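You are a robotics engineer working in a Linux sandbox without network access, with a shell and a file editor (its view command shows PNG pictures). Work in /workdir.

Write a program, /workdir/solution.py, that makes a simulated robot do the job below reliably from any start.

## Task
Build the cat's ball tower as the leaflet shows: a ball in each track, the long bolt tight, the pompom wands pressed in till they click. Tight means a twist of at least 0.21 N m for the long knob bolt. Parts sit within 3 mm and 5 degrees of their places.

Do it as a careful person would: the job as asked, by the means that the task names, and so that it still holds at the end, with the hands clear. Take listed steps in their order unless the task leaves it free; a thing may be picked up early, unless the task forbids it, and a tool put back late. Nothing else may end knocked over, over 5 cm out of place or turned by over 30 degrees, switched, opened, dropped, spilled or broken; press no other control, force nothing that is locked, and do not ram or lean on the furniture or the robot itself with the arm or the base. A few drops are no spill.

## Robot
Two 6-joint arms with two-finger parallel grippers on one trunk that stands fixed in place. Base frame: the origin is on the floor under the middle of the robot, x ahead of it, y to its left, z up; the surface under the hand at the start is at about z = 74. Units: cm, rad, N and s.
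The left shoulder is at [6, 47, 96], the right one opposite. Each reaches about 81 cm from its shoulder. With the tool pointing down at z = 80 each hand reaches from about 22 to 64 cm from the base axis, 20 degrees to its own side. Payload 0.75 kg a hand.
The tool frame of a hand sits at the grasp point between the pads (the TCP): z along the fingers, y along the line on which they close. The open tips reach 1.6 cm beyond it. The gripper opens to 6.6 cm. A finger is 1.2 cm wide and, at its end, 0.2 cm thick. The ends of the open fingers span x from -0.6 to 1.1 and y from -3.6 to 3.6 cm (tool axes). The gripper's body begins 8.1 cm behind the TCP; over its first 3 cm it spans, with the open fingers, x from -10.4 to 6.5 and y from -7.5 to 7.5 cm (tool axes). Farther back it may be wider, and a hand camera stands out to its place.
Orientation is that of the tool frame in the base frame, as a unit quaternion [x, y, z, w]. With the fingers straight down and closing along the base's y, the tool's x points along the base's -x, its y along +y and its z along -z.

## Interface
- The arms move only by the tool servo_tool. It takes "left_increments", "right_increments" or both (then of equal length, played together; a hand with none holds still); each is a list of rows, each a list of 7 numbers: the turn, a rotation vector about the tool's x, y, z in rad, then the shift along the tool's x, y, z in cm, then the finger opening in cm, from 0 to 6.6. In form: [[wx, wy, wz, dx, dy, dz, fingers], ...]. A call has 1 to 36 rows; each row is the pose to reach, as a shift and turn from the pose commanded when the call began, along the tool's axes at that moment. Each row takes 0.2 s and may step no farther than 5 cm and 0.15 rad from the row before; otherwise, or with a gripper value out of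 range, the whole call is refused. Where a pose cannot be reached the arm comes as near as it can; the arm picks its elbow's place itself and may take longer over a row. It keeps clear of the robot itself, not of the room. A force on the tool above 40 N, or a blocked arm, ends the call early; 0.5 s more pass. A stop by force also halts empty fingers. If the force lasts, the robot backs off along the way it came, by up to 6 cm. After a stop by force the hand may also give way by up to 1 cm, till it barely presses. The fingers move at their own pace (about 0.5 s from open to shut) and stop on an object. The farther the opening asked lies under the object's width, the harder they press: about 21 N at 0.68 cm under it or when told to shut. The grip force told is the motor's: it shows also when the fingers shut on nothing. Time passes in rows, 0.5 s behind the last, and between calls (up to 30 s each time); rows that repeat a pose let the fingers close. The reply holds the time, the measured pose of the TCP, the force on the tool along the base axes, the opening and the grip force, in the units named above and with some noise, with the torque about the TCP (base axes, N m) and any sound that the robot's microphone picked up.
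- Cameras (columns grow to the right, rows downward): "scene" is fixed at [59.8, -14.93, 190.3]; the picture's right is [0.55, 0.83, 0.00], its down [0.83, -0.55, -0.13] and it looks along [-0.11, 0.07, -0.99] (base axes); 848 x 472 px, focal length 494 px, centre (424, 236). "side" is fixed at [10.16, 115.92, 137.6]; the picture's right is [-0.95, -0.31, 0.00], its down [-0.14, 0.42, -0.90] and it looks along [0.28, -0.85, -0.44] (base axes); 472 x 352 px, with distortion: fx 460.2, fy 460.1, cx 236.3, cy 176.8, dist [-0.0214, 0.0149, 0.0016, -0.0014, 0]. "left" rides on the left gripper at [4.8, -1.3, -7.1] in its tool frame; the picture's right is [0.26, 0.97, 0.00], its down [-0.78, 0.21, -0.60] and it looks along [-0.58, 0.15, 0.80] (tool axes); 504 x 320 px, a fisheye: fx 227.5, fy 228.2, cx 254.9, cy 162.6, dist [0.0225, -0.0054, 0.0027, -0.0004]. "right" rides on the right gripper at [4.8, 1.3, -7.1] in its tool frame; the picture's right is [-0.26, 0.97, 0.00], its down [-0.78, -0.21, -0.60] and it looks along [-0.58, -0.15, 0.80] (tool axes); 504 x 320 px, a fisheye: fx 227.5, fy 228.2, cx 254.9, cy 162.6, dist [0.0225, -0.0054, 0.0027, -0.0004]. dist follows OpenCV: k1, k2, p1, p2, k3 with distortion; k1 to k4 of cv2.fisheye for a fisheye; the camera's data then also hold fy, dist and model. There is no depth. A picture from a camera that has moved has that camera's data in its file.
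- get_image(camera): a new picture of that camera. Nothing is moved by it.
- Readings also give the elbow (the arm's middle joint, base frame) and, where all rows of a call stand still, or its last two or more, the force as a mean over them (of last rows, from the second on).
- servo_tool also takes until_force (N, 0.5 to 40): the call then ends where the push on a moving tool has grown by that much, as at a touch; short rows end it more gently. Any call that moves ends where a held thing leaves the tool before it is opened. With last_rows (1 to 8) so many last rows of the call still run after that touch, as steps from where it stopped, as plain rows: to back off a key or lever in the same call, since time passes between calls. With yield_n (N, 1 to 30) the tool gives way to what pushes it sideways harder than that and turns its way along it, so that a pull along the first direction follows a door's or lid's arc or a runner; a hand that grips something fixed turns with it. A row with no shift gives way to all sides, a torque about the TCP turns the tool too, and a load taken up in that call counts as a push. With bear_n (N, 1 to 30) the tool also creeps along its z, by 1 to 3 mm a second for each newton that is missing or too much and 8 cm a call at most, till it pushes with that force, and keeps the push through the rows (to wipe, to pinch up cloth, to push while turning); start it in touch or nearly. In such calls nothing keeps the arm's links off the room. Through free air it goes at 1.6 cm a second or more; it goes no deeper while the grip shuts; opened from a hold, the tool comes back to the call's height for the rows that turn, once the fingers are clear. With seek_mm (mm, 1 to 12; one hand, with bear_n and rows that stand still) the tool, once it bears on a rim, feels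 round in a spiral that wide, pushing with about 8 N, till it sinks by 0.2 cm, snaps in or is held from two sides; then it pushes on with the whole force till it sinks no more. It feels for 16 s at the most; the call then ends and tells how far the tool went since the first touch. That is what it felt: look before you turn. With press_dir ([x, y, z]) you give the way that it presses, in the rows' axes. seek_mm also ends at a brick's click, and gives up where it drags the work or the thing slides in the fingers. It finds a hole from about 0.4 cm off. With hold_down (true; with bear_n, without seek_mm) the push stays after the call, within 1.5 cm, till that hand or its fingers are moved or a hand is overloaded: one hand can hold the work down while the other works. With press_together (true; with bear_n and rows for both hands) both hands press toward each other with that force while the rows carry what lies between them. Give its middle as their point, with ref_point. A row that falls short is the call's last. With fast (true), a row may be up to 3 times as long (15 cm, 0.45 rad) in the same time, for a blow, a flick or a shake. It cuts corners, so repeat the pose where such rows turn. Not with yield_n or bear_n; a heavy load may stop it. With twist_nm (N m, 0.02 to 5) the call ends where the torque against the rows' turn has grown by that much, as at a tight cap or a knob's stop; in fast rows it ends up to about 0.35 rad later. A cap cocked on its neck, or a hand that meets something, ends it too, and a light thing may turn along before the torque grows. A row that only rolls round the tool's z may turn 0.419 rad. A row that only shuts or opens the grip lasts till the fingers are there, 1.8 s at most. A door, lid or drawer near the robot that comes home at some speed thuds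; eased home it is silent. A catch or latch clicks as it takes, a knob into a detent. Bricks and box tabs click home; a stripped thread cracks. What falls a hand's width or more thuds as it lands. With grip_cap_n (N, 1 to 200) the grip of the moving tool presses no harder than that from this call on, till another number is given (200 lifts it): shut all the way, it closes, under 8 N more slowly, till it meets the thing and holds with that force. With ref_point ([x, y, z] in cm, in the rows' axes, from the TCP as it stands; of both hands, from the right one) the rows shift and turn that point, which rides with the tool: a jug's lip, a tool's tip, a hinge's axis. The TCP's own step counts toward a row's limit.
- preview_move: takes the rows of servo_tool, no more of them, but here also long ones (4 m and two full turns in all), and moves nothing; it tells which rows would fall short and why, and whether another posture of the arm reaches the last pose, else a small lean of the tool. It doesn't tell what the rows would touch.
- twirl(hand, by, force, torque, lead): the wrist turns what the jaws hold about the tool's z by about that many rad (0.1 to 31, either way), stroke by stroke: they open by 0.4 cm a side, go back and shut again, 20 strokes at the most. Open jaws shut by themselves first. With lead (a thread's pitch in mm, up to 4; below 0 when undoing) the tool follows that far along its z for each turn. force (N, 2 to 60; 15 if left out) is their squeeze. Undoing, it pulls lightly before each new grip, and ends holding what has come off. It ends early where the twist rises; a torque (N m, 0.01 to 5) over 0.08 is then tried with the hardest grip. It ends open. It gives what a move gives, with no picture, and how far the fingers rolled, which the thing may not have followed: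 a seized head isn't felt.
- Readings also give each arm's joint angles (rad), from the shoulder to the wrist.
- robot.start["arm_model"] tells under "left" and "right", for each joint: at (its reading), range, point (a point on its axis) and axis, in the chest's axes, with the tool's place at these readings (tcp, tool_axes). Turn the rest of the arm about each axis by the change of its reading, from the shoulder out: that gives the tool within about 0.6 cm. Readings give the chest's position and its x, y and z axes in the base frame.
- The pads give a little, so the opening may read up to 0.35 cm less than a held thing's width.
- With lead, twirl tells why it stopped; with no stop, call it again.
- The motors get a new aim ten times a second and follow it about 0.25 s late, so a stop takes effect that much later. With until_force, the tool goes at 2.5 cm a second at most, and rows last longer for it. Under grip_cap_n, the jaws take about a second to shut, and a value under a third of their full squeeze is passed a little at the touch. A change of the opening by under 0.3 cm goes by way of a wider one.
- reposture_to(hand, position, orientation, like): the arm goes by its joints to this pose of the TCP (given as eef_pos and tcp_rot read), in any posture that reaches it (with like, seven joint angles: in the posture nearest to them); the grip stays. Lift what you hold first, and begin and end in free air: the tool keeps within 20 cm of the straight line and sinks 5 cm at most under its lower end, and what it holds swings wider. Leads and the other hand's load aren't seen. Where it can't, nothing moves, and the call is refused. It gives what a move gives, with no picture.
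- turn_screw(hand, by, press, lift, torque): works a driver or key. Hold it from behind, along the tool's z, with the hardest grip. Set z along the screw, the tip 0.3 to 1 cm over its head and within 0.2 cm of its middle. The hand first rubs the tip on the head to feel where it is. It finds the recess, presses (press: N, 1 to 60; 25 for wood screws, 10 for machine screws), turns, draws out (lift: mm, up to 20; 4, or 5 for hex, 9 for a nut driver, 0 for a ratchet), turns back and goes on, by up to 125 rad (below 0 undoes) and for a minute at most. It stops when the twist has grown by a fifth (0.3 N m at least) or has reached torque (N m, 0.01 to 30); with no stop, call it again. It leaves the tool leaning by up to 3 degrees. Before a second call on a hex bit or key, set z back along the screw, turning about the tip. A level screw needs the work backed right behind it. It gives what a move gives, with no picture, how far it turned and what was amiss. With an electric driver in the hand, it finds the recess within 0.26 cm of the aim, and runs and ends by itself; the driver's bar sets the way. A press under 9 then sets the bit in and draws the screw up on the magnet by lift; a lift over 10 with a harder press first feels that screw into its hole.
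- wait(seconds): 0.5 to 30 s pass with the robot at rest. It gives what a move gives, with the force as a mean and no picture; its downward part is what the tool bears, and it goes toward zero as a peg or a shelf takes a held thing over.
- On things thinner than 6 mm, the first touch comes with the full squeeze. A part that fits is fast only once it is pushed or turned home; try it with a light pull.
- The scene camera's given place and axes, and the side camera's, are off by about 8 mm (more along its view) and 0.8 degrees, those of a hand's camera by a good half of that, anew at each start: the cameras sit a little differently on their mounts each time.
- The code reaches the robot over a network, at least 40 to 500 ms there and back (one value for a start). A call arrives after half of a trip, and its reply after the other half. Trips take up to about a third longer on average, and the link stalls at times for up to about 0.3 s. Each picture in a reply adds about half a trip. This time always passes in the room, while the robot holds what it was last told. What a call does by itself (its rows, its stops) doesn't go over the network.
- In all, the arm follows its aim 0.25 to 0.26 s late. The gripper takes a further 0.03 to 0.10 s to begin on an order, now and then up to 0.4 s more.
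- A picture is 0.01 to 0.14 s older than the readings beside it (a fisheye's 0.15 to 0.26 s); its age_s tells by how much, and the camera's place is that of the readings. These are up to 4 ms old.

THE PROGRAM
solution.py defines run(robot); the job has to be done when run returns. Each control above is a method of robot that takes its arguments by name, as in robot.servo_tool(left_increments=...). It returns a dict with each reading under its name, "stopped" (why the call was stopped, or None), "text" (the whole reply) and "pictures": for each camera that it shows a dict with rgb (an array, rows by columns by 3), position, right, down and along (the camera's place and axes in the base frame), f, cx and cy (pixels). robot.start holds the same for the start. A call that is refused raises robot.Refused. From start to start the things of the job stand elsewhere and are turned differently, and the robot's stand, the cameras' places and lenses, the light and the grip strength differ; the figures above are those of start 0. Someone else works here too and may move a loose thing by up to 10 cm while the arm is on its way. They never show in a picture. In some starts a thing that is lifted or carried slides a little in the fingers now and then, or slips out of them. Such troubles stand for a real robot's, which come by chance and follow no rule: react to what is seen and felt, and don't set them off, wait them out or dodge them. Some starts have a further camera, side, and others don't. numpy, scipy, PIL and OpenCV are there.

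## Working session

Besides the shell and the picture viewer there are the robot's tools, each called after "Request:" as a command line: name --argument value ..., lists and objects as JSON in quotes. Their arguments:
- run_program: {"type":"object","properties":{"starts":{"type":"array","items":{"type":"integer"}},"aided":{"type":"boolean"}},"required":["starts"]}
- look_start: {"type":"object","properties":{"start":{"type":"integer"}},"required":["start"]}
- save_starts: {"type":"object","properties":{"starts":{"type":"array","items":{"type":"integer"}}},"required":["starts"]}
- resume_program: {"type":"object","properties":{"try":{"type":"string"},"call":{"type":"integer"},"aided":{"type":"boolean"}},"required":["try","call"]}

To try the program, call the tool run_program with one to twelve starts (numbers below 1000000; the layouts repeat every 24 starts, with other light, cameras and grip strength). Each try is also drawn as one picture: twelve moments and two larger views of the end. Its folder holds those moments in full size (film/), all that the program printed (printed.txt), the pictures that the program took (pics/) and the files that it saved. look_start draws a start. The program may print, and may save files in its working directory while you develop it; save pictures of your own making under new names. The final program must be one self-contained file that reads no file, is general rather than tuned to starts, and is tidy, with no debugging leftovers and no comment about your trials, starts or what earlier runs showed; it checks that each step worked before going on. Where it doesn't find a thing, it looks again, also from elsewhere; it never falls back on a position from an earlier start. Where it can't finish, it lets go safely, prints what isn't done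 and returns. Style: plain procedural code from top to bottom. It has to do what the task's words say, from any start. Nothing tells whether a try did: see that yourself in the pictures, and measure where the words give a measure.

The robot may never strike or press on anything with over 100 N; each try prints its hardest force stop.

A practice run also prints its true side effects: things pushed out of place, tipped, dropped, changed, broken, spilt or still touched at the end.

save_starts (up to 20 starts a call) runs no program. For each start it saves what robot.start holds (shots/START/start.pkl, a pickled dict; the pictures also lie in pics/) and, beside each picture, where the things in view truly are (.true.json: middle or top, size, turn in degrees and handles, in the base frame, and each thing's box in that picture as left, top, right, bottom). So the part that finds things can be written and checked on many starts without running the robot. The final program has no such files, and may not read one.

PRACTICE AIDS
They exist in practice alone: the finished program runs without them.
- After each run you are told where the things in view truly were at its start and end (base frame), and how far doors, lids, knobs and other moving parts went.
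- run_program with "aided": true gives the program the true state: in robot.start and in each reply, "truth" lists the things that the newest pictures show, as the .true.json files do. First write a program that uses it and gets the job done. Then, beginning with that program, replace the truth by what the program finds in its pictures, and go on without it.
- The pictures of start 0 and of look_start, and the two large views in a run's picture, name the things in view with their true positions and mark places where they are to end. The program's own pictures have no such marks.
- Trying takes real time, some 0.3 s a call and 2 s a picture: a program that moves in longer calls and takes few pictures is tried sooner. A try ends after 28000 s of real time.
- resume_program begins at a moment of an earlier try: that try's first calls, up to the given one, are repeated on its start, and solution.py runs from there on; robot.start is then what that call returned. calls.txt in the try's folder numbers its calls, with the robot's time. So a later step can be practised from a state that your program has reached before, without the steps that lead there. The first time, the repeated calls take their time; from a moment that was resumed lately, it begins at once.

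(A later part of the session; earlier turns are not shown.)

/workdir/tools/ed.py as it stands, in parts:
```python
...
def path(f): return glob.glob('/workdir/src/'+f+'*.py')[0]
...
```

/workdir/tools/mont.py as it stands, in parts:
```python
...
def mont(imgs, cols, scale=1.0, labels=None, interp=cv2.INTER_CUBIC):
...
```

View /workdir/v/a.png

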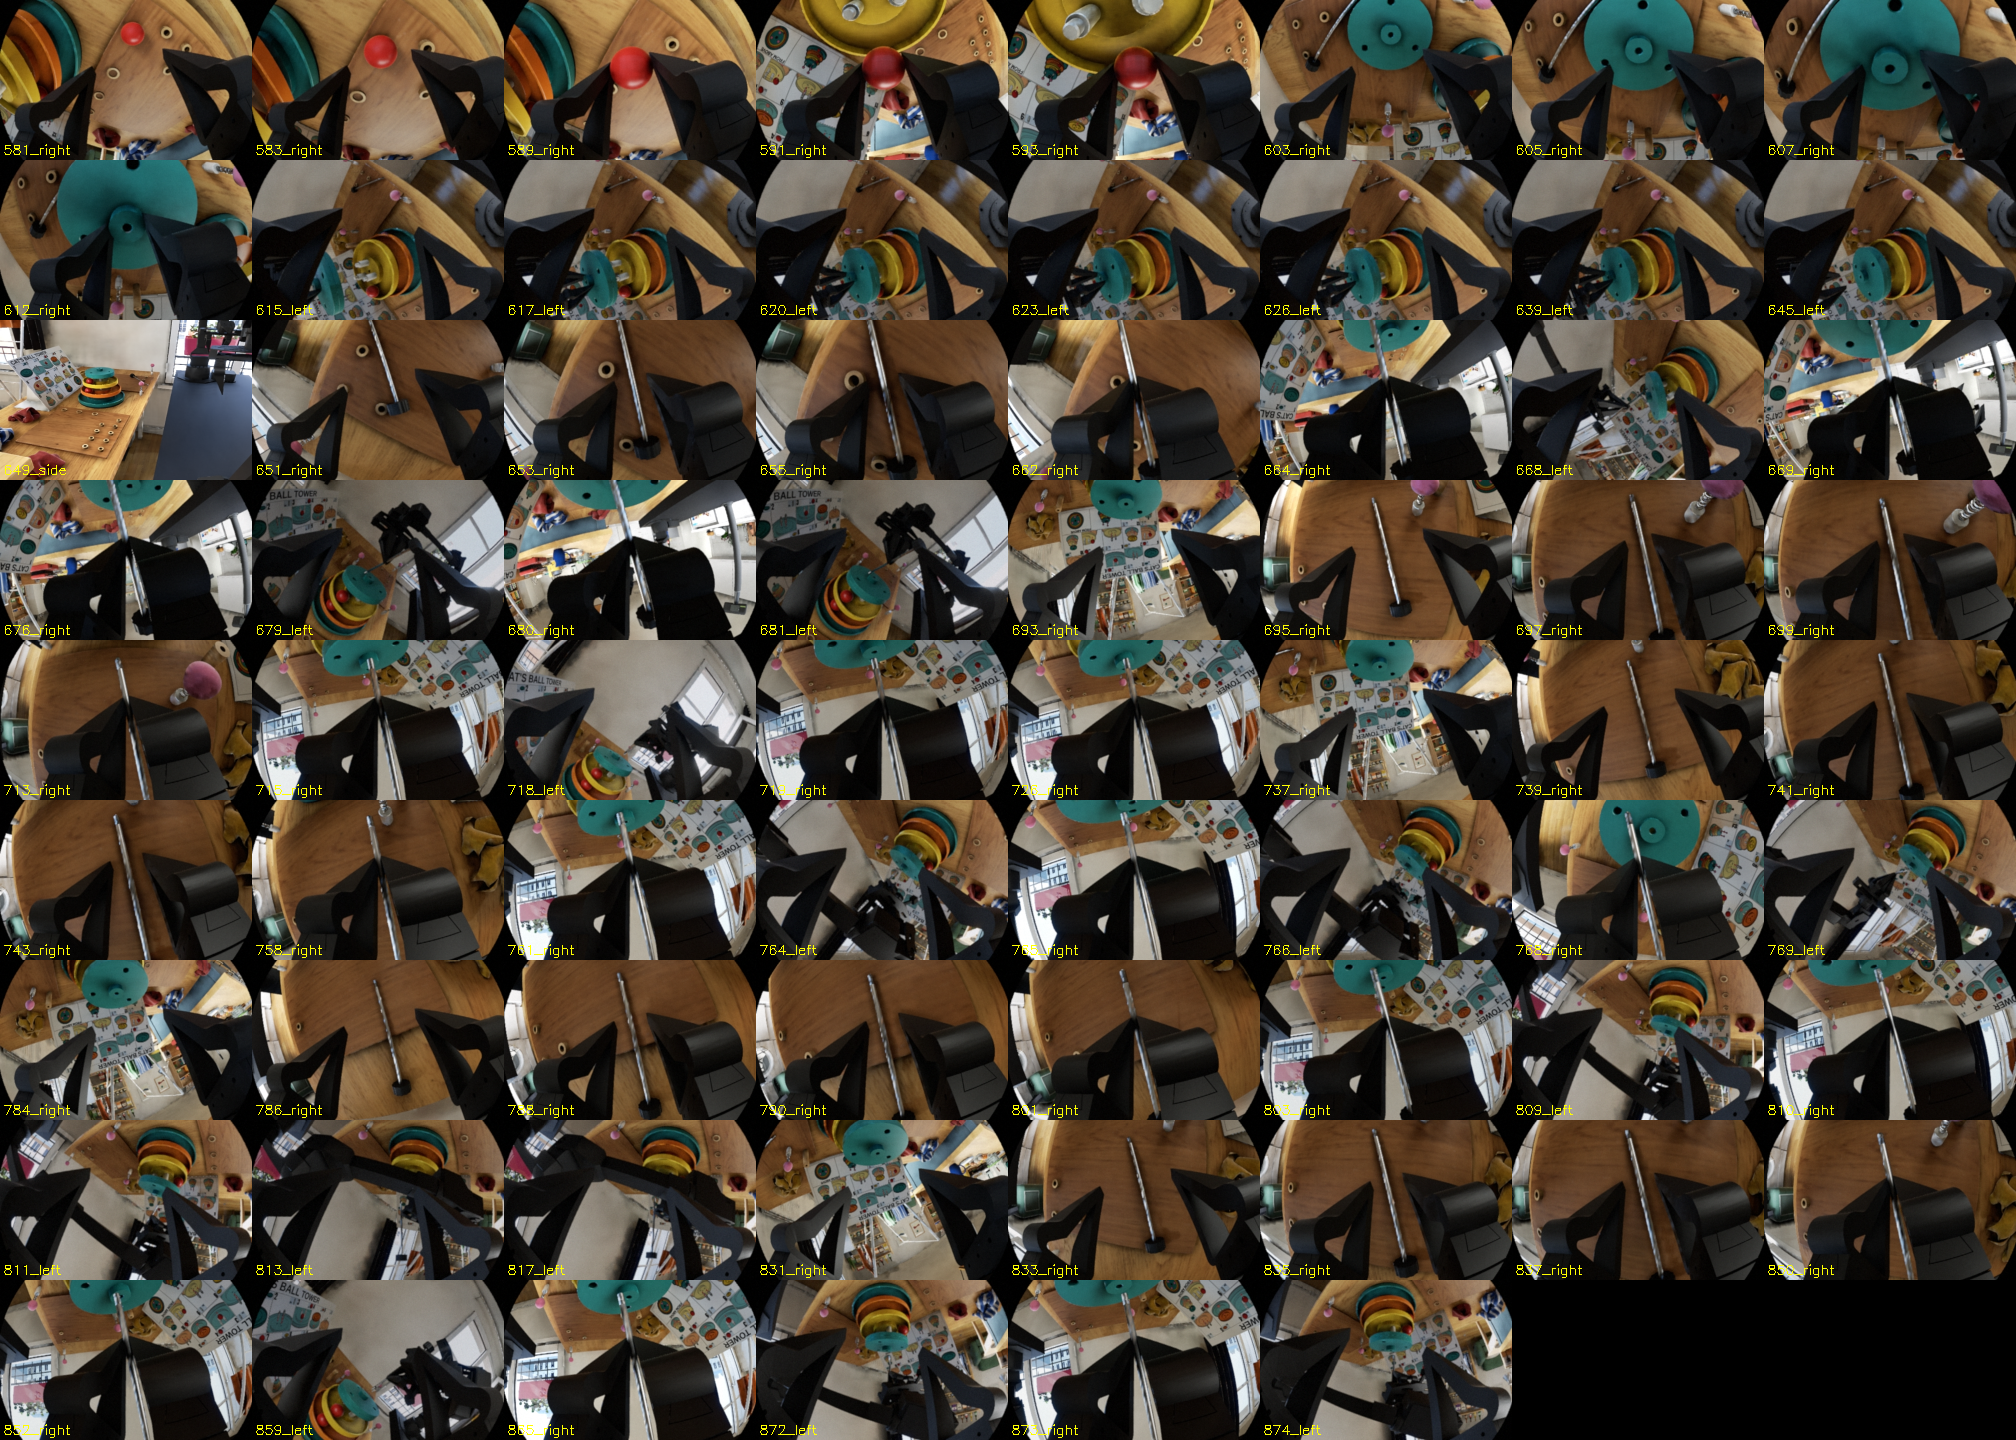

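```bash
cd /workdir && python3 - <<'E'
import glob,cv2,sys,numpy as np
sys.path.insert(0,'tools')
from mont import mont
P='runs/022_start190/pics/'
def crop(n,x,y,w,h,g=1):
    im=cv2.imread(P+n+'.png')[y:y+h,x:x+w];im=(255*(im/255.)**g).astype(np.uint8);im=cv2.resize(im,(560,420),interpolation=cv2.INTER_CUBIC);cv2.putText(im,n,(3,410),0,.5,(0,255,255),1);return im
ims=[crop(n,150,160,160,120,.55) for n in('626_left','639_left','645_left')]+[crop('649_side',125,85,140,105),crop('648_scene',390,195,140,105),crop('863_scene',390,195,140,105)]
cv2.imwrite('v/a.png',mont(ims,3))
E
sed -n 118,151p src/b_arm.py; sed -n '60,178p;229,356p' src/h_fit.py; grep -h "seat \(roof\|wide\|narrow\)" runs/02[01]_*/log.txt runs/019_*/log.txt | sed 's/.*seat//' | awk '{print $(NF-2), $(NF-1), $NF, $1}' | sort -n | tail -6
```

```text
    return ARMS[hand]["force"][2] > 17


def row(hand, T):
    arm = ARMS[hand]
    step, axes = step_to(arm["command"], T), arm["command"][:3, :3].T
    return [float(value) for value in (*axes @ step[3:], *axes @ arm["tilt"] @ step[:3], arm["opening"])]


def send(robot, hand, commands, **options):
    """Plays commanded poses, one a row. Gives the last reply."""
    arm = ARMS[hand]
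    rows = [arm["command"]]
    for T in commands:
        start, step = rows[-1], step_to(rows[-1], T)
        count = int(max(length(step[:3]) / 4.9, length(step[3:]) / 0.147)) + 1
        rows += [nudged(start, step * (k + 1) / count) for k in range(count)]
    for first in range(1, len(rows), 36):
        part = rows[first:first + 36]
        try:
            reply = take_readings(robot.servo_tool(**{hand + "_increments": [row(hand, T) for T in part]}, **options))
        except robot.Refused as refusal:
            raise Trouble(f"a move was refused: {refusal}")
        arm["command"] = part[-1]
        short = any("out of reach" in name for name in reply)
        if reply["stopped"] or short:
            forget_command(hand)
            break
    if arm["load"] and arm["gap"] < 0.4 * WIDTHS[arm["load"]["kind"]] - 0.06:
        arm["load"]["state"], arm["load"] = "loose", None
        raise Trouble("a part slipped out of the fingers")
    if short or reply["stopped"] and not options:
        raise Trouble("the arm was stopped on its way")
    return reply
def watch(robot, hand, margin, viewpoint=None):
    """A picture of this hand's part by the other hand, in the tower's frame; taken from a new viewpoint if one is given."""
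    arm, load, watcher = ARMS[hand], ARMS[hand]["load"], ARMS[other(hand)]
    if viewpoint is not None:
        watcher.update(opening=6.6, tower=WORLD["tower"])
        travel(robot, other(hand), viewpoint)
        WORLD["viewpoints"].append((viewpoint @ watcher["mount"])[:3, 3])
        note("view", apply(inverse(WORLD["tower"]), (viewpoint @ watcher["mount"])[:3, 3]))  # dev
    # Blur makes a bright disc look larger, and so nearer, unless its edges are sought in linear light.
    cam = dict(look(robot, other(hand)), gamma=2.2 if load["kind"] in DISCS else 1.0)
    part, free = watcher["tower"] @ part_now(hand), cam["free"].copy()
    cover_fingers(cam, part @ inverse(load["grip"]), arm["gap"])
    cover_spheres(cam, placed(part @ inverse(load["grip"]), PALM), 0.3)
    see_tower(other(hand), cam, [(load["kind"], part, margin)], viewpoint is None)
    return dict(cam, T=inverse(watcher["tower"]) @ cam["T"], free=free if load["kind"] == "bolt" else cam["free"])


def watch_disc(robot, hand, span=0.5):
    """Measures with the other hand's camera where this hand's disc is."""
    arm, load = ARMS[hand], ARMS[hand]["load"]
    cam = watch(robot, hand, int(3 + 6 * span))
    X, quality = see_part(cam, load["kind"], part_now(hand), span, 5 * DEG)
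    X, quality = best_of((X, quality), fit_disc(cam, X, load["kind"], 1.5))
    if quality < 0.4:
        raise Trouble(f"the {load['kind']} is not to be seen over the tower")
    R = arm["tower"][:3, :3] @ X[:3, :3]
    part = pose(apply(arm["tool"], PINCH) - R @ apply(inverse(load["grip"]), PINCH), R)
    load["grip"], arm["tower"] = inverse(arm["tool"]) @ part, part @ inverse(X)
    note_part(hand)  # dev


def watch_bolt(robot, hand, span=0.4):
    """Measures where the bolt is: its own hand sees how the fingers stand to the tower, the other sees it from the side."""
    arm, load = ARMS[hand], ARMS[hand]["load"]
    rim = apply(inverse(arm["tool"]) @ arm["tower"] @ top_disc()["place"], circle(0 * UP, SHAPES["roof"][0][0], 36, "", 0)[0])
    if sample(arm["eye"]["free"], project(arm["eye"], rim)).mean() > 0.2:
        sight(robot, hand)
    cam = watch(robot, hand, int(3 + 6 * span))
    hole = apply(top_disc()["place"], SHAPES["roof"][1][2] * UP)
    cover_spheres(cam, [(*apply(inverse(arm["tower"]) @ arm["tool"], PINCH), 1.0), (*hole, 0.5)], 0)
    T, quality = see_rod(dict(cam, T=arm["tower"] @ cam["T"]), "bolt", arm["tool"], load["grip"], span)
    in_view = sample(cam["free"], project(cam, apply(inverse(arm["tower"]) @ T, BOLT_AXIS))).mean()
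    note("  in view", in_view)  # dev
    if quality * min(2 * in_view, 1) < 0.35:
        raise Trouble("the bolt is not to be seen over the tower")
    grip = inverse(arm["tool"]) @ T
    if apply(part_now(hand), SHAPES["bolt"][0][1] * UP)[2] < hole[2] + 1.0:
        # So near the hole the tip cannot be told from it, and the bolt counts as not having slid.
        grip = grip @ pose(UP * (apply(inverse(grip), PINCH) - apply(inverse(load["grip"]), PINCH)))
    load["grip"] = grip
    note("  grip", apply(inverse(load["grip"]), PINCH), load["grip"][:3, 2])  # dev
    note_part(hand)  # dev


def see_knob(hand, cam, place, highest):
    """The middle of the knob of the bolt in the tower, up to this height over its place; None where there is no knob."""
    def paleness(shifts):
        side = 1.5 * level(bearing((cam["T"] - T)[:3, 3]) + np.linspace(-0.8, 0.8, 7)) + T[:3, 3]
        return np.maximum(sample(cam["rgb"], project(cam, side + shifts[:, None])).max(2).mean(1) - 55, 0) / 120

    arm, model = ARMS[hand], part_model("knob")
    see_tower(hand, cam, [("knob", arm["tower"] @ raised(place, height), 4) for height in (0, 1)])
    T = arm["tower"] @ place
    shifts = grid(1.2, 0.2, np.arange(-0.4, highest, 0.2))
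    shifts = shifts[length(shifts[:, :2]) < 0.35 + 0.06 * shifts[:, 2]]
    scores = match(cam, T, model, shifts, 0.3) - paleness(shifts) - 0.15 * (shifts[:, 2] > 2.5)
    shifts = shifts[scores.argmax()] + grid(0.3, 0.06, np.linspace(-0.3, 0.3, 9))
    scores = agreement(cam, T, model, shifts) + match(cam, T, model, shifts, 0.15) - paleness(shifts)
    scores -= length(shifts[:, :2]) / (3 + np.abs(shifts[:, 2]))
    keep_fit(cam, "knob", shifted(T, shifts[scores.argmax()]), scores.max(), T)  # dev
    return T[:3, 3] + shifts[scores.argmax()] if scores.max() > 0.7 else None


def clicked():
    """Whether the present part has been heard to snap in, and not to pop out again."""
    sounds = " ".join(SOUNDS)
    return max(sounds.rfind("snap"), sounds.rfind("click")) > sounds.rfind("pop")


def seated(hand, cam, kind, goal, still=False):
    """Whether a hand's picture shows a part that has been let go in its place."""
    arm = ARMS[hand]
    see_tower(hand, cam, [(kind, arm["tower"] @ goal, 6)], still)
    cam = dict(cam, T=inverse(arm["tower"]) @ cam["T"])
    for thing in things("built", kind):
        if length((thing["place"] - cam["T"])[:3, 3]) < length((goal - cam["T"])[:3, 3]):
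            cover_part(cam, kind, thing["place"])
    X, quality = best_of(*(see_part(cam, kind, raised(goal, height), 0.2) for height in (0, PIN)))
    offset, tilt, way = (X - goal)[:3, 3], np.arccos(min(X[2, 2], 1)) / DEG, unit((goal - cam["T"])[:3, 3])
    offset -= (0.65 if kind in DISCS else 1) * (offset @ way) * way
    note("seat", kind, (X - goal)[:3, 3], length(offset), tilt, quality)  # dev
    return quality > 0.45 and length(offset) < 0.3 and tilt < (2.5 if kind in DISCS else 6)


def ball_in_track(robot, place):
    """Whether the scene camera shows a red patch of a ball's size anywhere along the top track."""
    survey(robot)
    patch = np.vstack([0 * UP, level(np.arange(8) * np.pi / 4)])
    centres = np.vstack([circle(place[2, 3] * UP, place[0, 3] + out, 120, "", 0)[0] for out in (-0.5, 0, 0.5)])
    red = sample(cue(WORLD["view"], "red"), project(WORLD["view"], apply(WORLD["tower"], centres[:, None] + patch)))
    note("ball score", np.percentile(red, 30, axis=1).max())  # dev
    return np.percentile(red, 30, axis=1).max() > 1.5


def in_place(robot, kind, place):
    """Takes a fresh look at whether a part is in its place."""
    if kind == "wand":
        return clicked()
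    if kind in ("ball", "bolt"):
        return (ball_in_track if kind == "ball" else sink_bolt)(robot, place)
    point = apply(WORLD["tower"], place[:3, 3])
    hand = nearest_hand(point)
    short = (13 if kind in DISCS else 3) * level(bearing(point - ARMS[hand]["shoulder"]))
    cam = look_down(robot, hand, point - short, 9, 25)
    return cam is not None and seated(hand, cam, kind, place)


# ---------------------------------------------------------------- fitting parts

def thread_pins(robot, hand, goal, measure):
    """Lowers a part from just above its place until pins and holes have met."""
    def offset():
        return miss_at(hand, tool_for(hand, shifted(goal, error)), foot_of(hand))

    arm, kind, error = ARMS[hand], ARMS[hand]["load"]["kind"], np.zeros(3)
    for attempt in range(5):
        for again in range(3):
            if again or attempt:
                glide(robot, hand, tool_for(hand, shifted(goal, (PIN + 1.8) * UP + error)), 1.5)
            steer(robot, hand, shifted(goal, (PIN + 0.55) * UP + error), 0.3)
            measure(robot, hand)
            shoulder_sinking = arm["play"][1] > 0
            if length(offset() * [1, 1, 0, 12, 12, 6]) < 0.55 and shoulder_sinking:
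                break
        aside = error + level(attempt * 2.4) * 0.2 * (attempt > 1)
        lower(robot, hand, shifted(goal, aside + (PIN - 0.5) * UP))
        if kind == "wand" and clicked():
            return
        measure(robot, hand)
        over = height_over(hand, goal) - PIN
        upright = part_now(hand)[2, 2] > np.cos((5 if kind in DISCS else 14) * DEG)
        if over < -0.22 and length(offset()[:2]) < 0.8 and upright:
            note("threaded", kind, attempt)  # dev
            return
        # The part stands on top of its place, so what it seems to be off in height is an error along the line of sight.
        seer = arm if measure is sight else ARMS[other(hand)]
        way = apply(goal, SHAPES[kind][0][1] * UP) - (inverse(seer["tower"]) @ seer["tool"] @ seer["mount"])[:3, 3]
        over -= 2 * length(part_now(hand)[:2, 2]) * (kind in DISCS)
        error = 0.75 * np.clip(over * way / min(way[2], -2), -0.5, 0.5) * [1, 1, 0]
        note("  error", error)  # dev
        glide(robot, hand, raised(arm["tool"], 1.8), 1.0)
        measure(robot, hand)
    raise Trouble(f"the {kind} does not go into its place")


def fit_post(robot, kind, place):
    hand, goal = fetch(robot, kind, place)
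    hover(robot, hand, goal, 5.5)
    sight(robot, hand)
    thread_pins(robot, hand, goal, sight)
    bear_down(robot, hand, height_over(hand, goal), 6)
    relax(robot, hand)
    let_go(robot, hand)
    return seated(hand, look(robot, hand), kind, goal)


def fit_wand(robot, kind, place):
    """Sets a wand into its hole and presses it in till it clicks."""
    hand, goal = fetch(robot, kind, place)
    hover(robot, hand, overlooking(hand, goal, 40 * DEG), 5.5)
    sight(robot, hand)
    thread_pins(robot, hand, goal, sight)
    for force in (4, 8, 12, 16):
        if not clicked():
            bear_down(robot, hand, height_over(hand, goal), force)
            note_part(hand, "pushed")  # dev
    relax(robot, hand, 0.3)
    if not clicked():
        raise Trouble("the wand does not click in")
    let_go(robot, hand)
    return clicked()


def fit_ball(robot, kind, place):
    hand, goal = fetch(robot, kind, place)
    hover(robot, hand, goal, 5.0)
    sight(robot, hand)
    steer(robot, hand, raised(goal, 1.8), 0.3)
    sight(robot, hand)
    steer(robot, hand, raised(goal, 0.2), 0.2)
    let_go(robot, hand)
    return ball_in_track(robot, place)


def fit_disc_on_posts(robot, kind, place):
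    hand, goal = fetch(robot, kind, place)
    hover(robot, hand, goal, 9.0)
    radius = SHAPES[kind][0][0]
    marks = np.vstack([0 * UP, circle(0 * UP, radius, 12, "", 0)[0], circle(-5 * UP, radius + 1.5, 12, "", 0)[0]])
    busy = np.array([tool_for(hand, raised(goal, height)) for height in (9, 6, 3, 0)])
    tools, costs = viewpoints(other(hand), apply(WORLD["tower"] @ goal, marks), busy)
    watch(robot, hand, 12, tools[costs.argmin()])
    glide(robot, hand, tool_for(hand, raised(goal, 4.0)))
    watch_disc(robot, hand, 2.5)
    steer(robot, hand, raised(goal, 3.0), 0.5)
    thread_pins(robot, hand, goal, watch_disc)
    bear_down(robot, hand, height_over(hand, goal), 8 if kind == "roof" else 1)
    if kind == "roof":
        # The pins have play, and the knob will drag the roof the other way.
        turn_about(robot, hand, ARMS[hand]["tower"][:3, 3], 2 * DEG)
    relax(robot, hand)
    let_go(robot, hand)
    return seated(other(hand), look(robot, other(hand)), kind, goal, True)


def fit_bolt(robot, kind, place):
    """Feeds the bolt through the roof as far as the fingers can follow, and lets it slide on down."""
    hand, goal = fetch(robot, kind, place)
    mouth = raised(goal, SHAFT - PIN)
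    hover(robot, hand, overlooking(hand, mouth, 48 * DEG, 7), PIN)
    sight(robot, hand)
    along = (mouth @ inverse(ARMS[hand]["load"]["grip"]))[:3, 2]
    steer(robot, hand, shifted(mouth, (PIN + 1.2) * UP - 3 * along), 0.5)
    marks = np.vstack([np.outer([0, -1, 1, 2, 3, 18, 19, 20, 21], UP), circle(-2.2 * UP, 7, 10, "", 0)[0]])
    busy = np.array([ARMS[hand]["tool"]] + [tool_for(hand, raised(mouth, height)) for height in (5, -2, 1.5)])
    marks = np.vstack([apply(goal, marks), apply(part_now(hand), BOLT_AXIS)])
    tools, costs = viewpoints(other(hand), apply(WORLD["tower"], marks), busy)
    ways = unit((tools @ ARMS[other(hand)]["mount"] - WORLD["tower"])[:, :2, 3])
    watch(robot, hand, 12, tools[(costs + 2 / (0.01 + (ways @ busy[0, :2, 1]) ** 2)).argmin()])
    watch_bolt(robot, hand, 1.6)
    glide(robot, hand, tool_for(hand, raised(mouth, PIN + 2.0)), 1.5)
    watch_bolt(robot, hand, 0.64)
    thread_pins(robot, hand, mouth, watch_bolt)
    lowest = BOLT_RELEASE - apply(inverse(ARMS[hand]["load"]["grip"]), PINCH)[2]
    X = part_now(hand)
    lower(robot, hand, raised(X, lowest - height_over(hand, goal)), 0.25)
    if height_over(hand, goal) > SHAFT - 1.3:
        raise Trouble("the bolt does not go through the roof")
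    relax(robot, hand)
    WORLD["things"].append({"kind": "mast", "state": "fixed", "T": WORLD["tower"] @ place})
    ARMS[hand]["load"] = None
    for opening in (1.0, 1.1, 1.1, 5.5):
        fingers(robot, hand, opening)
    glide(robot, hand, drawn_back(ARMS[hand]["tool"], 6), 1.8)
    return sink_bolt(robot, place)


0.2 0.94 0.83 roof
0.22 0.93 0.88 wide
0.28 7.14 0.88 roof
0.59 0.31 0.16 wide
0.66 3.61 0.18 wide
0.72 2.05 0.14 narrow
```

View /workdir/v/a.png

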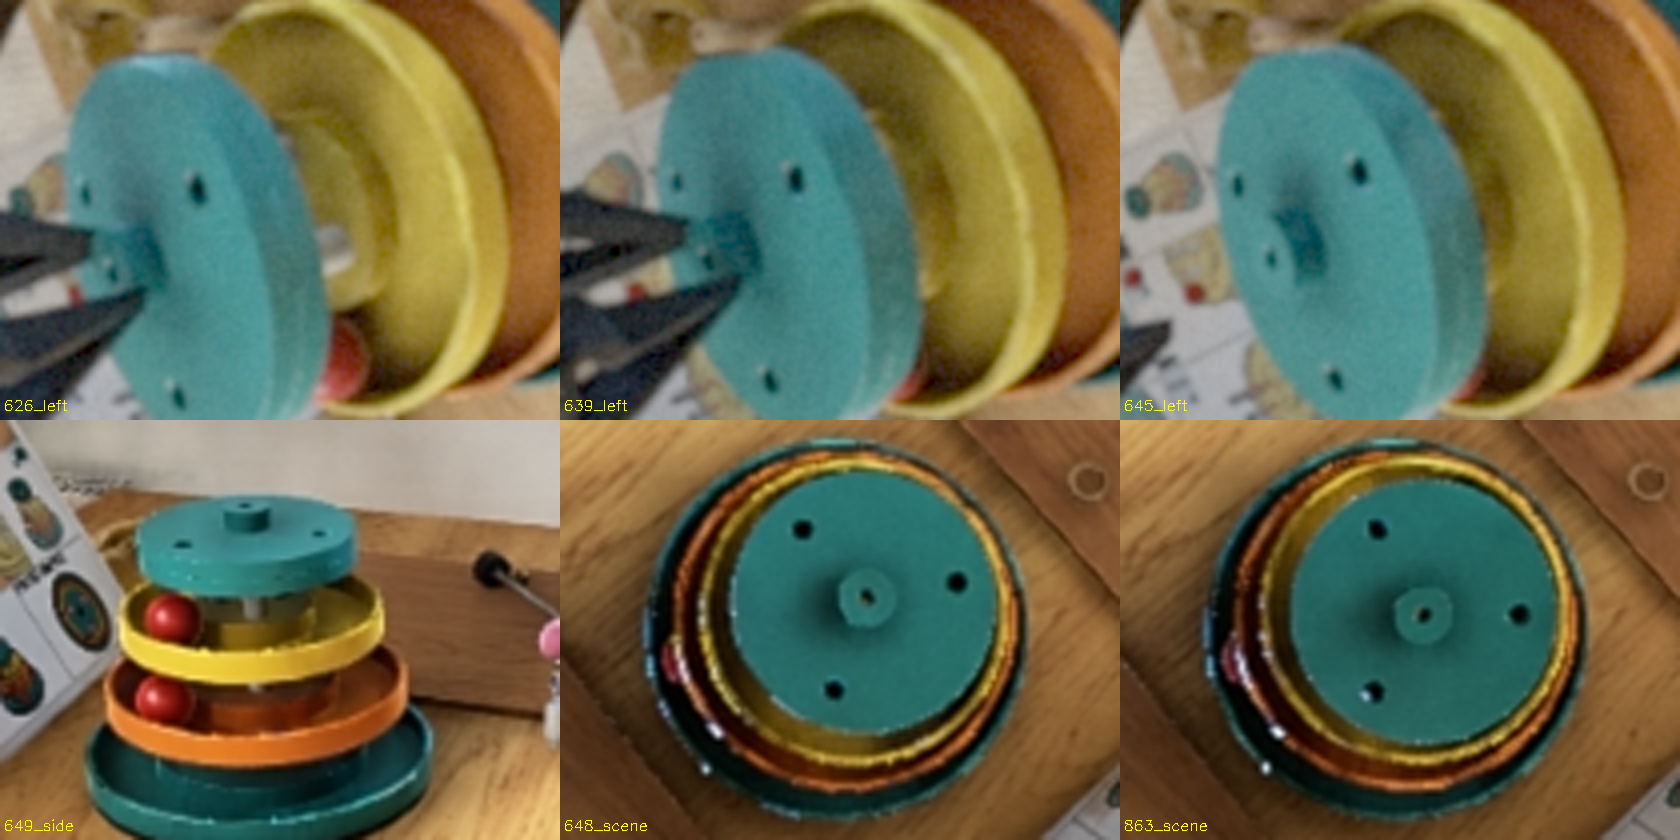

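```bash
cd /workdir && python3 - <<'E'
import glob,cv2,sys,numpy as np
sys.path.insert(0,'tools')
from mont import mont
P='runs/022_start190/pics/'
def crop(n,x,y,w,h,g=1):
    im=cv2.imread(P+n+'.png')[y:y+h,x:x+w];im=(255*(im/255.)**g).astype(np.uint8);im=cv2.resize(im,(472,300),interpolation=cv2.INTER_CUBIC);cv2.putText(im,n,(3,290),0,.5,(0,255,255),1);return im
ims=[crop(f'{n}_scene',378,195,165,105) for n in(674,685,723,774)]+[crop(f'{n}_left',0,0,504,320,.6) for n in(668,681,718,769,813,817,859,874)]
cv2.imwrite('v/a.png',mont(ims,4))
E
sed -n '1,117p;184,324p' src/b_arm.py; sed -n '/^def route/,/^def loaded_hand/p' src/e_plan.py; for b in 005 006 007 008 009 012 013 014 018; do n=$(ls -d runs/${b}_* 2>/dev/null | wc -l); for d in $(ls -d runs/${b}_* 2>/dev/null| head -1); do echo $n $d $(stat -c %y $d/solution.py $d/log.txt | cut -c12-19) $(tail -1 $d/log.txt | cut -c1-30); done; done
```

```text
# ---------------------------------------------------------------- arms

UPPER_ARM, FOREARM, HAND_LENGTH, SHOULDER_ZERO = 30.594, 30.0, 19.98, 1.375
LOWEST = np.array([-2.25, -1.15, 0.3, -2.55, 0.08, -3.02])
HIGHEST = np.array([2.25, 1.218, 2.75, 2.55, 2.17, 3.02])
RESERVE = np.array([0.09, 0.003, 0.08, 0.09, 0.05, 0.09])
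SOFTNESS = np.array([4.0, 4.0, 5.0, 10.0, 8.0, 10.0]) / 1000
PINCH = np.array([0.25, 0.0, 1.1])
# Cross-sections of a finger: z, least x, greatest x, inner y, outer y.
FINGER = np.array([(1.6, -0.25, 0.75, 0.0, 0.2), (-0.5, -1.0, 1.2, 0.2, 1.1), (-2.8, -1.83, 1.66, 0.43, 2.1),
                   (-3.7, -2.15, 1.9, 0.5, 2.4), (-4.6, -2.5, 2.7, 0.55, 2.6), (-5.6, -2.8, 3.05, 0.6, 2.7),
                   (-6.4, -2.8, 3.0, 0.6, 2.8), (-8.0, -2.8, 2.7, 0.6, 3.2)])
# Spheres (x, y, z, radius) round the rest of the hand.
PALM = np.array([(0, y, -9.8, 2.5) for y in (-5.3, -2.7, 0, 2.7, 5.3)]
                + [(x, y, -9.0, 1.0) for x in (-1.4, 1.4) for y in (-6.8, 6.8)]
                + [(5.4, y, -8.1, 1.4) for y in (-1.3, 1.3)] + [(-8.8, y, -11.9, 3.0) for y in (-0.7, 0.7)]
                + [(-0.5, 0, -12, 3.7), (0, 0, -16, 3.5), (0, 0, -20, 4.0)])
# An arm's tilt turns its tool's orientation as read into the one it really has; all poses here are the real ones.
ARMS = {hand: {"tilt": np.eye(3)} for hand in HANDS}
SOUNDS = []


class Trouble(Exception):
    """A step did not work out."""


# A picture with nothing of use in it can also leave the sums without a result.
MISHAPS = (Trouble, ValueError, LookupError, ArithmeticError, cv2.error)


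def other(hand):
    return "left" if hand == "right" else "right"


def tool_pose(hand, q):
    waist = rot_z(q[0])
    forearm = waist @ rot_y(q[1] + q[2] - np.pi / 2)
    R = forearm @ rot_x(q[3]) @ rot_y(q[4]) @ rot_x(q[5]) @ rot_y(np.pi / 2)
    upper = waist @ rot_y(q[1] - SHOULDER_ZERO)
    reach = UPPER_ARM * upper[:, 0] + FOREARM * forearm[:, 0] + HAND_LENGTH * R[:, 2]
    return pose(ARMS[hand]["shoulder"] + reach, ARMS[hand]["tilt"] @ R)


def joints(hand, T):
    """Joint angles for one pose or many; beyond its reach the arm is stretched."""
    R = ARMS[hand]["tilt"].T @ T[..., :3, :3]
    wrist = T[..., :3, 3] - HAND_LENGTH * R[..., 2] - ARMS[hand]["shoulder"]
    waist = np.arctan2(wrist[..., 1], wrist[..., 0])
    rise = np.arcsin(wrist[..., 2] / length(wrist))
    d = np.clip(length(wrist), 5, 60.45)
    above = np.arccos((UPPER_ARM ** 2 + d * d - FOREARM ** 2) / (2 * UPPER_ARM * d))
    dip = np.arccos((FOREARM ** 2 + d * d - UPPER_ARM ** 2) / (2 * FOREARM * d)) - rise
    out = level(waist)
    x = out * np.cos(dip)[..., None] - UP * np.sin(dip)[..., None]
    z = out * np.sin(dip)[..., None] + UP * np.cos(dip)[..., None]
    W = np.stack([x, level(waist + np.pi / 2), z], -2) @ R
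    shoulder = SHOULDER_ZERO - rise - above
    return np.stack([waist, shoulder, np.pi / 2 - shoulder + dip, np.arctan2(W[..., 1, 2], -W[..., 2, 2]),
                     np.arccos(np.clip(W[..., 0, 2], -1, 1)), np.arctan2(W[..., 0, 1], -W[..., 0, 0])], -1)


def slack(hand, T):
    """The least angle by which the joints stay inside their working range; below zero out of reach."""
    q = joints(hand, T)
    return (np.minimum(q - LOWEST, HIGHEST - q) - RESERVE).min(-1)


def strain(hand, T):
    """A cost for joints near their limits and for a wrist that is nearly straight; infinite out of reach."""
    margin, bend = slack(hand, T), joints(hand, T)[..., 4]
    return np.where(margin > 0, 80 * np.maximum(0.3 - margin, 0) ** 2 + 30 * np.maximum(0.62 - bend, 0) ** 2, np.inf)


def jacobian_at(hand, q):
    T = tool_pose(hand, q)
    return np.array([step_to(T, tool_pose(hand, q + d)) for d in np.eye(6) * 1e-4]).T / 1e-4


def friction(hand, q):
    """By how much each joint's command has to lead it: the middle and the half width of the band in which it sticks."""
    out = max(length((apply(tool_pose(hand, q), [0, 0, -14]) - ARMS[hand]["shoulder"])[:2]) - 31, -8)
    return (np.array([0, -0.65 * out, 1, 0, -2, 0]) / 1000, np.array([3.5, 15 + 0.32 * out, 6, 3, 4, 3]) / 1000)


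def listen(reply):
    if reply.get("heard"):
        SOUNDS.append(str(reply["heard"]))
    return reply


def take_readings(reply):
    for hand, arm in ARMS.items():
        arm["tool"] = pose(reply[hand + "_eef_pos"], arm["tilt"] @ Rotation.from_quat(reply[hand + "_tcp_rot"]).as_matrix())
        arm["gap"] = reply[hand + "_finger_gap"]
        arm["force"] = np.array(reply[hand + "_contact_force"])
        arm["torque"] = np.array(reply[hand + "_wrist_torque"])
    return listen(reply)


def set_up_arms(robot):
    take_readings(robot.start)
    for hand, arm in ARMS.items():
        shoulder = np.add(robot.start["arm_model"][hand]["point"][1], robot.start["chest position"])
        arm.update(shoulder=shoulder, command=arm["tool"], opening=6.6, load=None)
        arm.update(drift=np.zeros(6), play=np.zeros(6), trust=0.5)
        arm["eye"] = camera(robot.start["pictures"][hand])
        arm["eye"]["T"] = arm["mount"] = find_mount(arm["eye"], hand, arm["gap"])
        cover_fingers(arm["eye"], np.eye(4), 6.6)


def forget_command(hand):
    """After a call that ends by itself the command lies near the tool; the next free move tells the rest."""
    ARMS[hand].update(command=ARMS[hand]["tool"], trust=0.0)


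def resting(hand):
    """Whether something bears the tool up with more force than the joints' friction can feign."""
    count = 1
    while True:
        k = np.arange(count)
        strides = np.minimum(speed * np.minimum(0.3 + 0.5 * k, 0.15 + 0.35 * k[::-1]), speed)
        if strides.sum() >= along[-1]:
            break
        count += 1
    marks = np.cumsum(strides) * along[-1] / strides.sum()
    return np.array([np.interp(marks, along, joint) for joint in np.transpose(path)]).T


def line(A, B, count):
    step = step_to(A, B)
    return np.array([nudged(A, step * share) for share in np.linspace(0, 1, count)])


def glide(robot, hand, goal, speed=2.5, **options):
    """A straight move; speed in cm a row."""
    return follow(robot, hand, paced(hand, joints(hand, line(ARMS[hand]["tool"], goal, 16)), speed), **options)


def miss_at(hand, goal, point):
    """The shift and turn that a point riding with the tool still has to make."""
    return step_to(ARMS[hand]["tool"] @ pose(point), goal @ pose(point))


def inch(robot, hand, miss, point):
    """One small step, made mostly by the joints that need not turn back for it."""
    arm = ARMS[hand]
    q = joints(hand, arm["tool"])
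    jacobian = jacobian_at(hand, q)
    jacobian[:3] += np.cross(jacobian[3:].T, arm["tool"][:3, :3] @ point).T
    weight = np.array([30, 30, 12, 45, 45, 60])
    turning_back = np.array([1 - arm["play"], 1 + arm["play"]])
    reluctance = np.array([150, 60, 100, 40, 40, 20]) + np.array([225, 900, 150, 60, 60, 30]) * turning_back
    system = np.vstack([np.hstack([jacobian, -jacobian]) * weight[:, None], np.diag(reluctance.ravel())])
    step = np.subtract(*nnls(system, np.r_[miss * weight, np.zeros(12)])[0].reshape(2, 6))
    play = np.where(np.abs(step) > 0.0006, np.sign(step), arm["play"])
    step = np.clip(step, -0.03, 0.03) + 0.6 * friction(hand, q)[1] * (play - arm["play"])
    arm["play"] = play
    send(robot, hand, [tool_pose(hand, np.clip(joints(hand, arm["command"]) + step, LOWEST, HIGHEST))])


def trim(robot, hand, goal, point=PINCH, within=0.1):
    for _ in range(4):
        miss = miss_at(hand, goal, point)
        note("trim", miss * [1, 1, 1, 57, 57, 57])  # dev
        if length(miss * [1, 1, 0.6, 0, 0, 2]) < within or ARMS[hand]["force"][2] > 12 and miss[2] < 0:
            break
        inch(robot, hand, miss, point)


def settle(robot, hand, goal, point=PINCH, within=0.1, speed=1.5):
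    """A straight move that ends exactly."""
    for _ in range(2):
        glide(robot, hand, goal, speed)
        if length(miss_at(hand, goal, point)[:3]) < 0.5 or resting(hand):
            break
    trim(robot, hand, goal, point, within)


def adjust(robot, hand, goal, point=PINCH, within=0.12):
    """Like settle, but by small steps alone where the tool is nearly there."""
    far = length(miss_at(hand, goal, point) * [1, 1, 1, 12, 12, 12]) > 0.6
    (settle if far else trim)(robot, hand, goal, point, within)


def relax(robot, hand, kept=0.0):
    """Eases the push off the tool where it stands, but for this share of it."""
    arm = ARMS[hand]
    q = joints(hand, arm["tool"])
    limp = q + friction(hand, q)[0] + arm["drift"]
    push = joints(hand, arm["command"]) - limp
    send(robot, hand, [tool_pose(hand, limp + share * push) for share in np.linspace(1, kept, 5)[1:]])


def stretched(hand, T, most):
    """The pose, leant outward about the finger ends as little as it takes to keep the shoulder off its stop."""
    point = apply(T, PINCH)
    axis = level(bearing(point - ARMS[hand]["shoulder"]) - np.pi / 2)
    poses = np.array([pinching(point, rot(lean * axis) @ T[:3, :3]) for lean in np.linspace(0, most, 25)])
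    return poses[np.maximum(joints(hand, poses)[:, 1], HIGHEST[1] - 0.003).argmin()]


def touch_down(robot, hand, way):
    """Goes on along the fingers, this far at most, until they rest on the table."""
    arm, start = ARMS[hand], ARMS[hand]["tool"]
    for depth in np.arange(0.6, way, 0.3):
        goal = stretched(hand, drawn_back(start, -depth), 15 * DEG)
        if joints(hand, goal)[1] > HIGHEST[1]:
            break
        follow(robot, hand, [np.clip(joints(hand, goal), LOWEST, HIGHEST)], free=False)
        note("touch", depth, miss_at(hand, goal, PINCH)[:3], arm["force"])  # dev
        if arm["force"][2] > 11 and miss_at(hand, goal, PINCH)[2] < -0.3:
            return relax(robot, hand)


def fingers(robot, hand, opening, **options):
    ARMS[hand]["opening"] = float(np.clip(opening, 0, 6.6))
    return send(robot, hand, [ARMS[hand]["command"]] * 2, **options)


def aim(heading, lean=0.0):
    """The tool pointing down with its camera facing the heading, the fingers swung that way by lean."""
    return rot_z(heading) @ rot_y(-lean) @ np.diag([-1.0, 1.0, -1.0])


def hand_spheres(gap):
    """Spheres (x, y, z, radius) in the tool's frame that stand for a hand; its fingers are bare points."""
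    heights = np.array([1.6, 1.1, 0.5, -0.2, -1.0, -1.9, -2.8, -3.7, -4.6, -5.6, -6.8])
    x0, x1, y0, y1 = (np.interp(-heights, -FINGER[:, 0], column) for column in FINGER.T[1:])
    points = [np.stack([x, side * (gap / 2 + y), heights, 0 * x], 1)
              for side in (-1, 1) for x in (x0, (x0 + x1) / 2, x1) for y in (y0, y1)]
    return np.vstack(points + [PALM])


def placed(T, spheres):
    """Spheres that ride on one pose or many, in the base frame."""
    centres = spheres[:, :3] @ np.swapaxes(T[..., :3, :3], -1, -2) + T[..., None, :3, 3]
    return np.concatenate([centres, np.broadcast_to(spheres[:, 3:], centres.shape[:-1] + (1,))], -1)


def link_spheres(hand, T):
    q = joints(hand, T)
    shoulder, wrist = ARMS[hand]["shoulder"], T[..., None, :3, 3] - HAND_LENGTH * T[..., None, :3, 2]
    rise = SHOULDER_ZERO - q[..., 1:2]
    elbow = (shoulder + UPPER_ARM * (level(q[..., 0]) * np.cos(rise) + UP * np.sin(rise)))[..., None, :]
    shares = np.linspace(0, 1, 7)[:-1, None]
    centres = np.concatenate([shoulder + (elbow - shoulder) * shares, elbow + (wrist - elbow) * shares], -2)
    return np.concatenate([centres, np.full(centres.shape[:-1] + (1,), 4.3)], -1)


def pinching(point, R):
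    """The tool's pose with this orientation and the middle of its finger ends on this point."""
    return pose(np.asarray(point, float) - R @ PINCH, R)


def drawn_back(T, distance):
    return T @ pose(-distance * UP)


def route(hand, start, goal):
    """By how much the way between two poses lacks room, and its joint path.

    It goes over the lowest height that keeps clear, and if need be swings round where the arm is folded most.
    """
    arm, best = ARMS[hand], (np.inf, None)
    even = np.linspace(0, 1, 30)[:, None]
    outward = length(goal[:2, 3] - arm["shoulder"][:2]) > length(start[:2, 3] - arm["shoulder"][:2])
    folded = np.clip(1.5 * even - 0.5 * ((np.arange(6) > 0) == outward), 0, 1)
    for height, shares in product((0, 84, 89, 94, 100, 106, 112, 119), (even, folded)):
        up, down = (joints(hand, line(T, raised(T, max(height - T[2, 3], 0)), 10)) for T in (start, goal))
        path = np.vstack([up, up[-1] + shares * (down[-1] - up[-1]), down[::-1]])
        path = np.clip(ndimage.uniform_filter1d(np.pad(path, ((2, 2), (0, 0)), "edge"), 5, 0, mode="nearest"), LOWEST, HIGHEST)
        path[:, 2] = np.maximum(path[:, 2], min(0.65, path[0, 2], path[-1, 2]))
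        tools = np.array([tool_pose(hand, q) for q in path])
        room = room_for(hand, tools, max(arm["gap"], arm["opening"]), load=arm["load"])
        ends = [room[k] + 0.25 * length(length((tools - tools[k]) * [5, 5, 5, 1])) - 0.4 for k in (0, -1)]
        lack = (np.minimum(np.min(ends, 0), 3.0) - room).max()
        if lack < best[0] - 0.1:
            best = (lack, path)
        if lack <= 0:
            break
    if best[0] > 0: note("route", hand, height, best[0])  # dev
    return best


def home(hand):
    """The arm folded back over the robot's own bench; with a part in it the hand stays over the table, beside the tower."""
    side, shoulder = 1 if hand == "right" else -1, ARMS[hand]["shoulder"]
    if not ARMS[hand]["load"]:
        return pose(shoulder + [-3, 23 * side, 10], aim(97 * DEG * side))
    point = np.array([*WORLD["middle"][:2], 99]) - [7, 30 * side, 0]
    return pose(point, aim(bearing(point - shoulder), (55 if ARMS[hand]["load"]["kind"] == "bolt" else 15) * DEG))


def travel(robot, hand, goal):
    """A move through free air, by way of the arm's home if the direct way is too tight."""
    arm = ARMS[hand]
    lack, path = route(hand, arm["tool"], goal)
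    if lack > 1:
        lacks, legs = zip(route(hand, arm["tool"], home(hand)), route(hand, home(hand), goal))
        if max(lacks) < lack - 0.5:
            path = np.vstack(legs)
    follow(robot, hand, paced(hand, path, 3.2 if arm["load"] else 4.4))


def park(robot, hand):
    if length((ARMS[hand]["tool"] - home(hand))[:3, 3]) > 3:
        travel(robot, hand, home(hand))


def loaded_hand():
4 runs/005_start0 22:59:40 23:03:01 [75 107s] [{'name': 'narrow ba
2 runs/006_start0 23:10:27 23:16:17 [80 187s] look 21 right
1 runs/007_start10 23:18:29 23:20:51
1 runs/008_start4 23:29:41 23:32:09 [113 118s] 10 1 1 {} [0.38 0.5
8 runs/009_start0 23:42:59 23:58:51 [348 496s] STATE end
12 runs/012_start24 01:45:46 02:33:33 [822 1156s] STATE end
1 runs/013_start44 03:09:02 04:01:47 [945 1536s] STATE end
1 runs/014_start44 04:08:03 04:55:30 [1031 1816s] STATE end
1 runs/018_start117 11:04:45
stat: cannot statx 'runs/018_start117/log.txt': No such file or directory
tail: cannot open 'runs/018_start117/log.txt' for reading: No such file or directory
```

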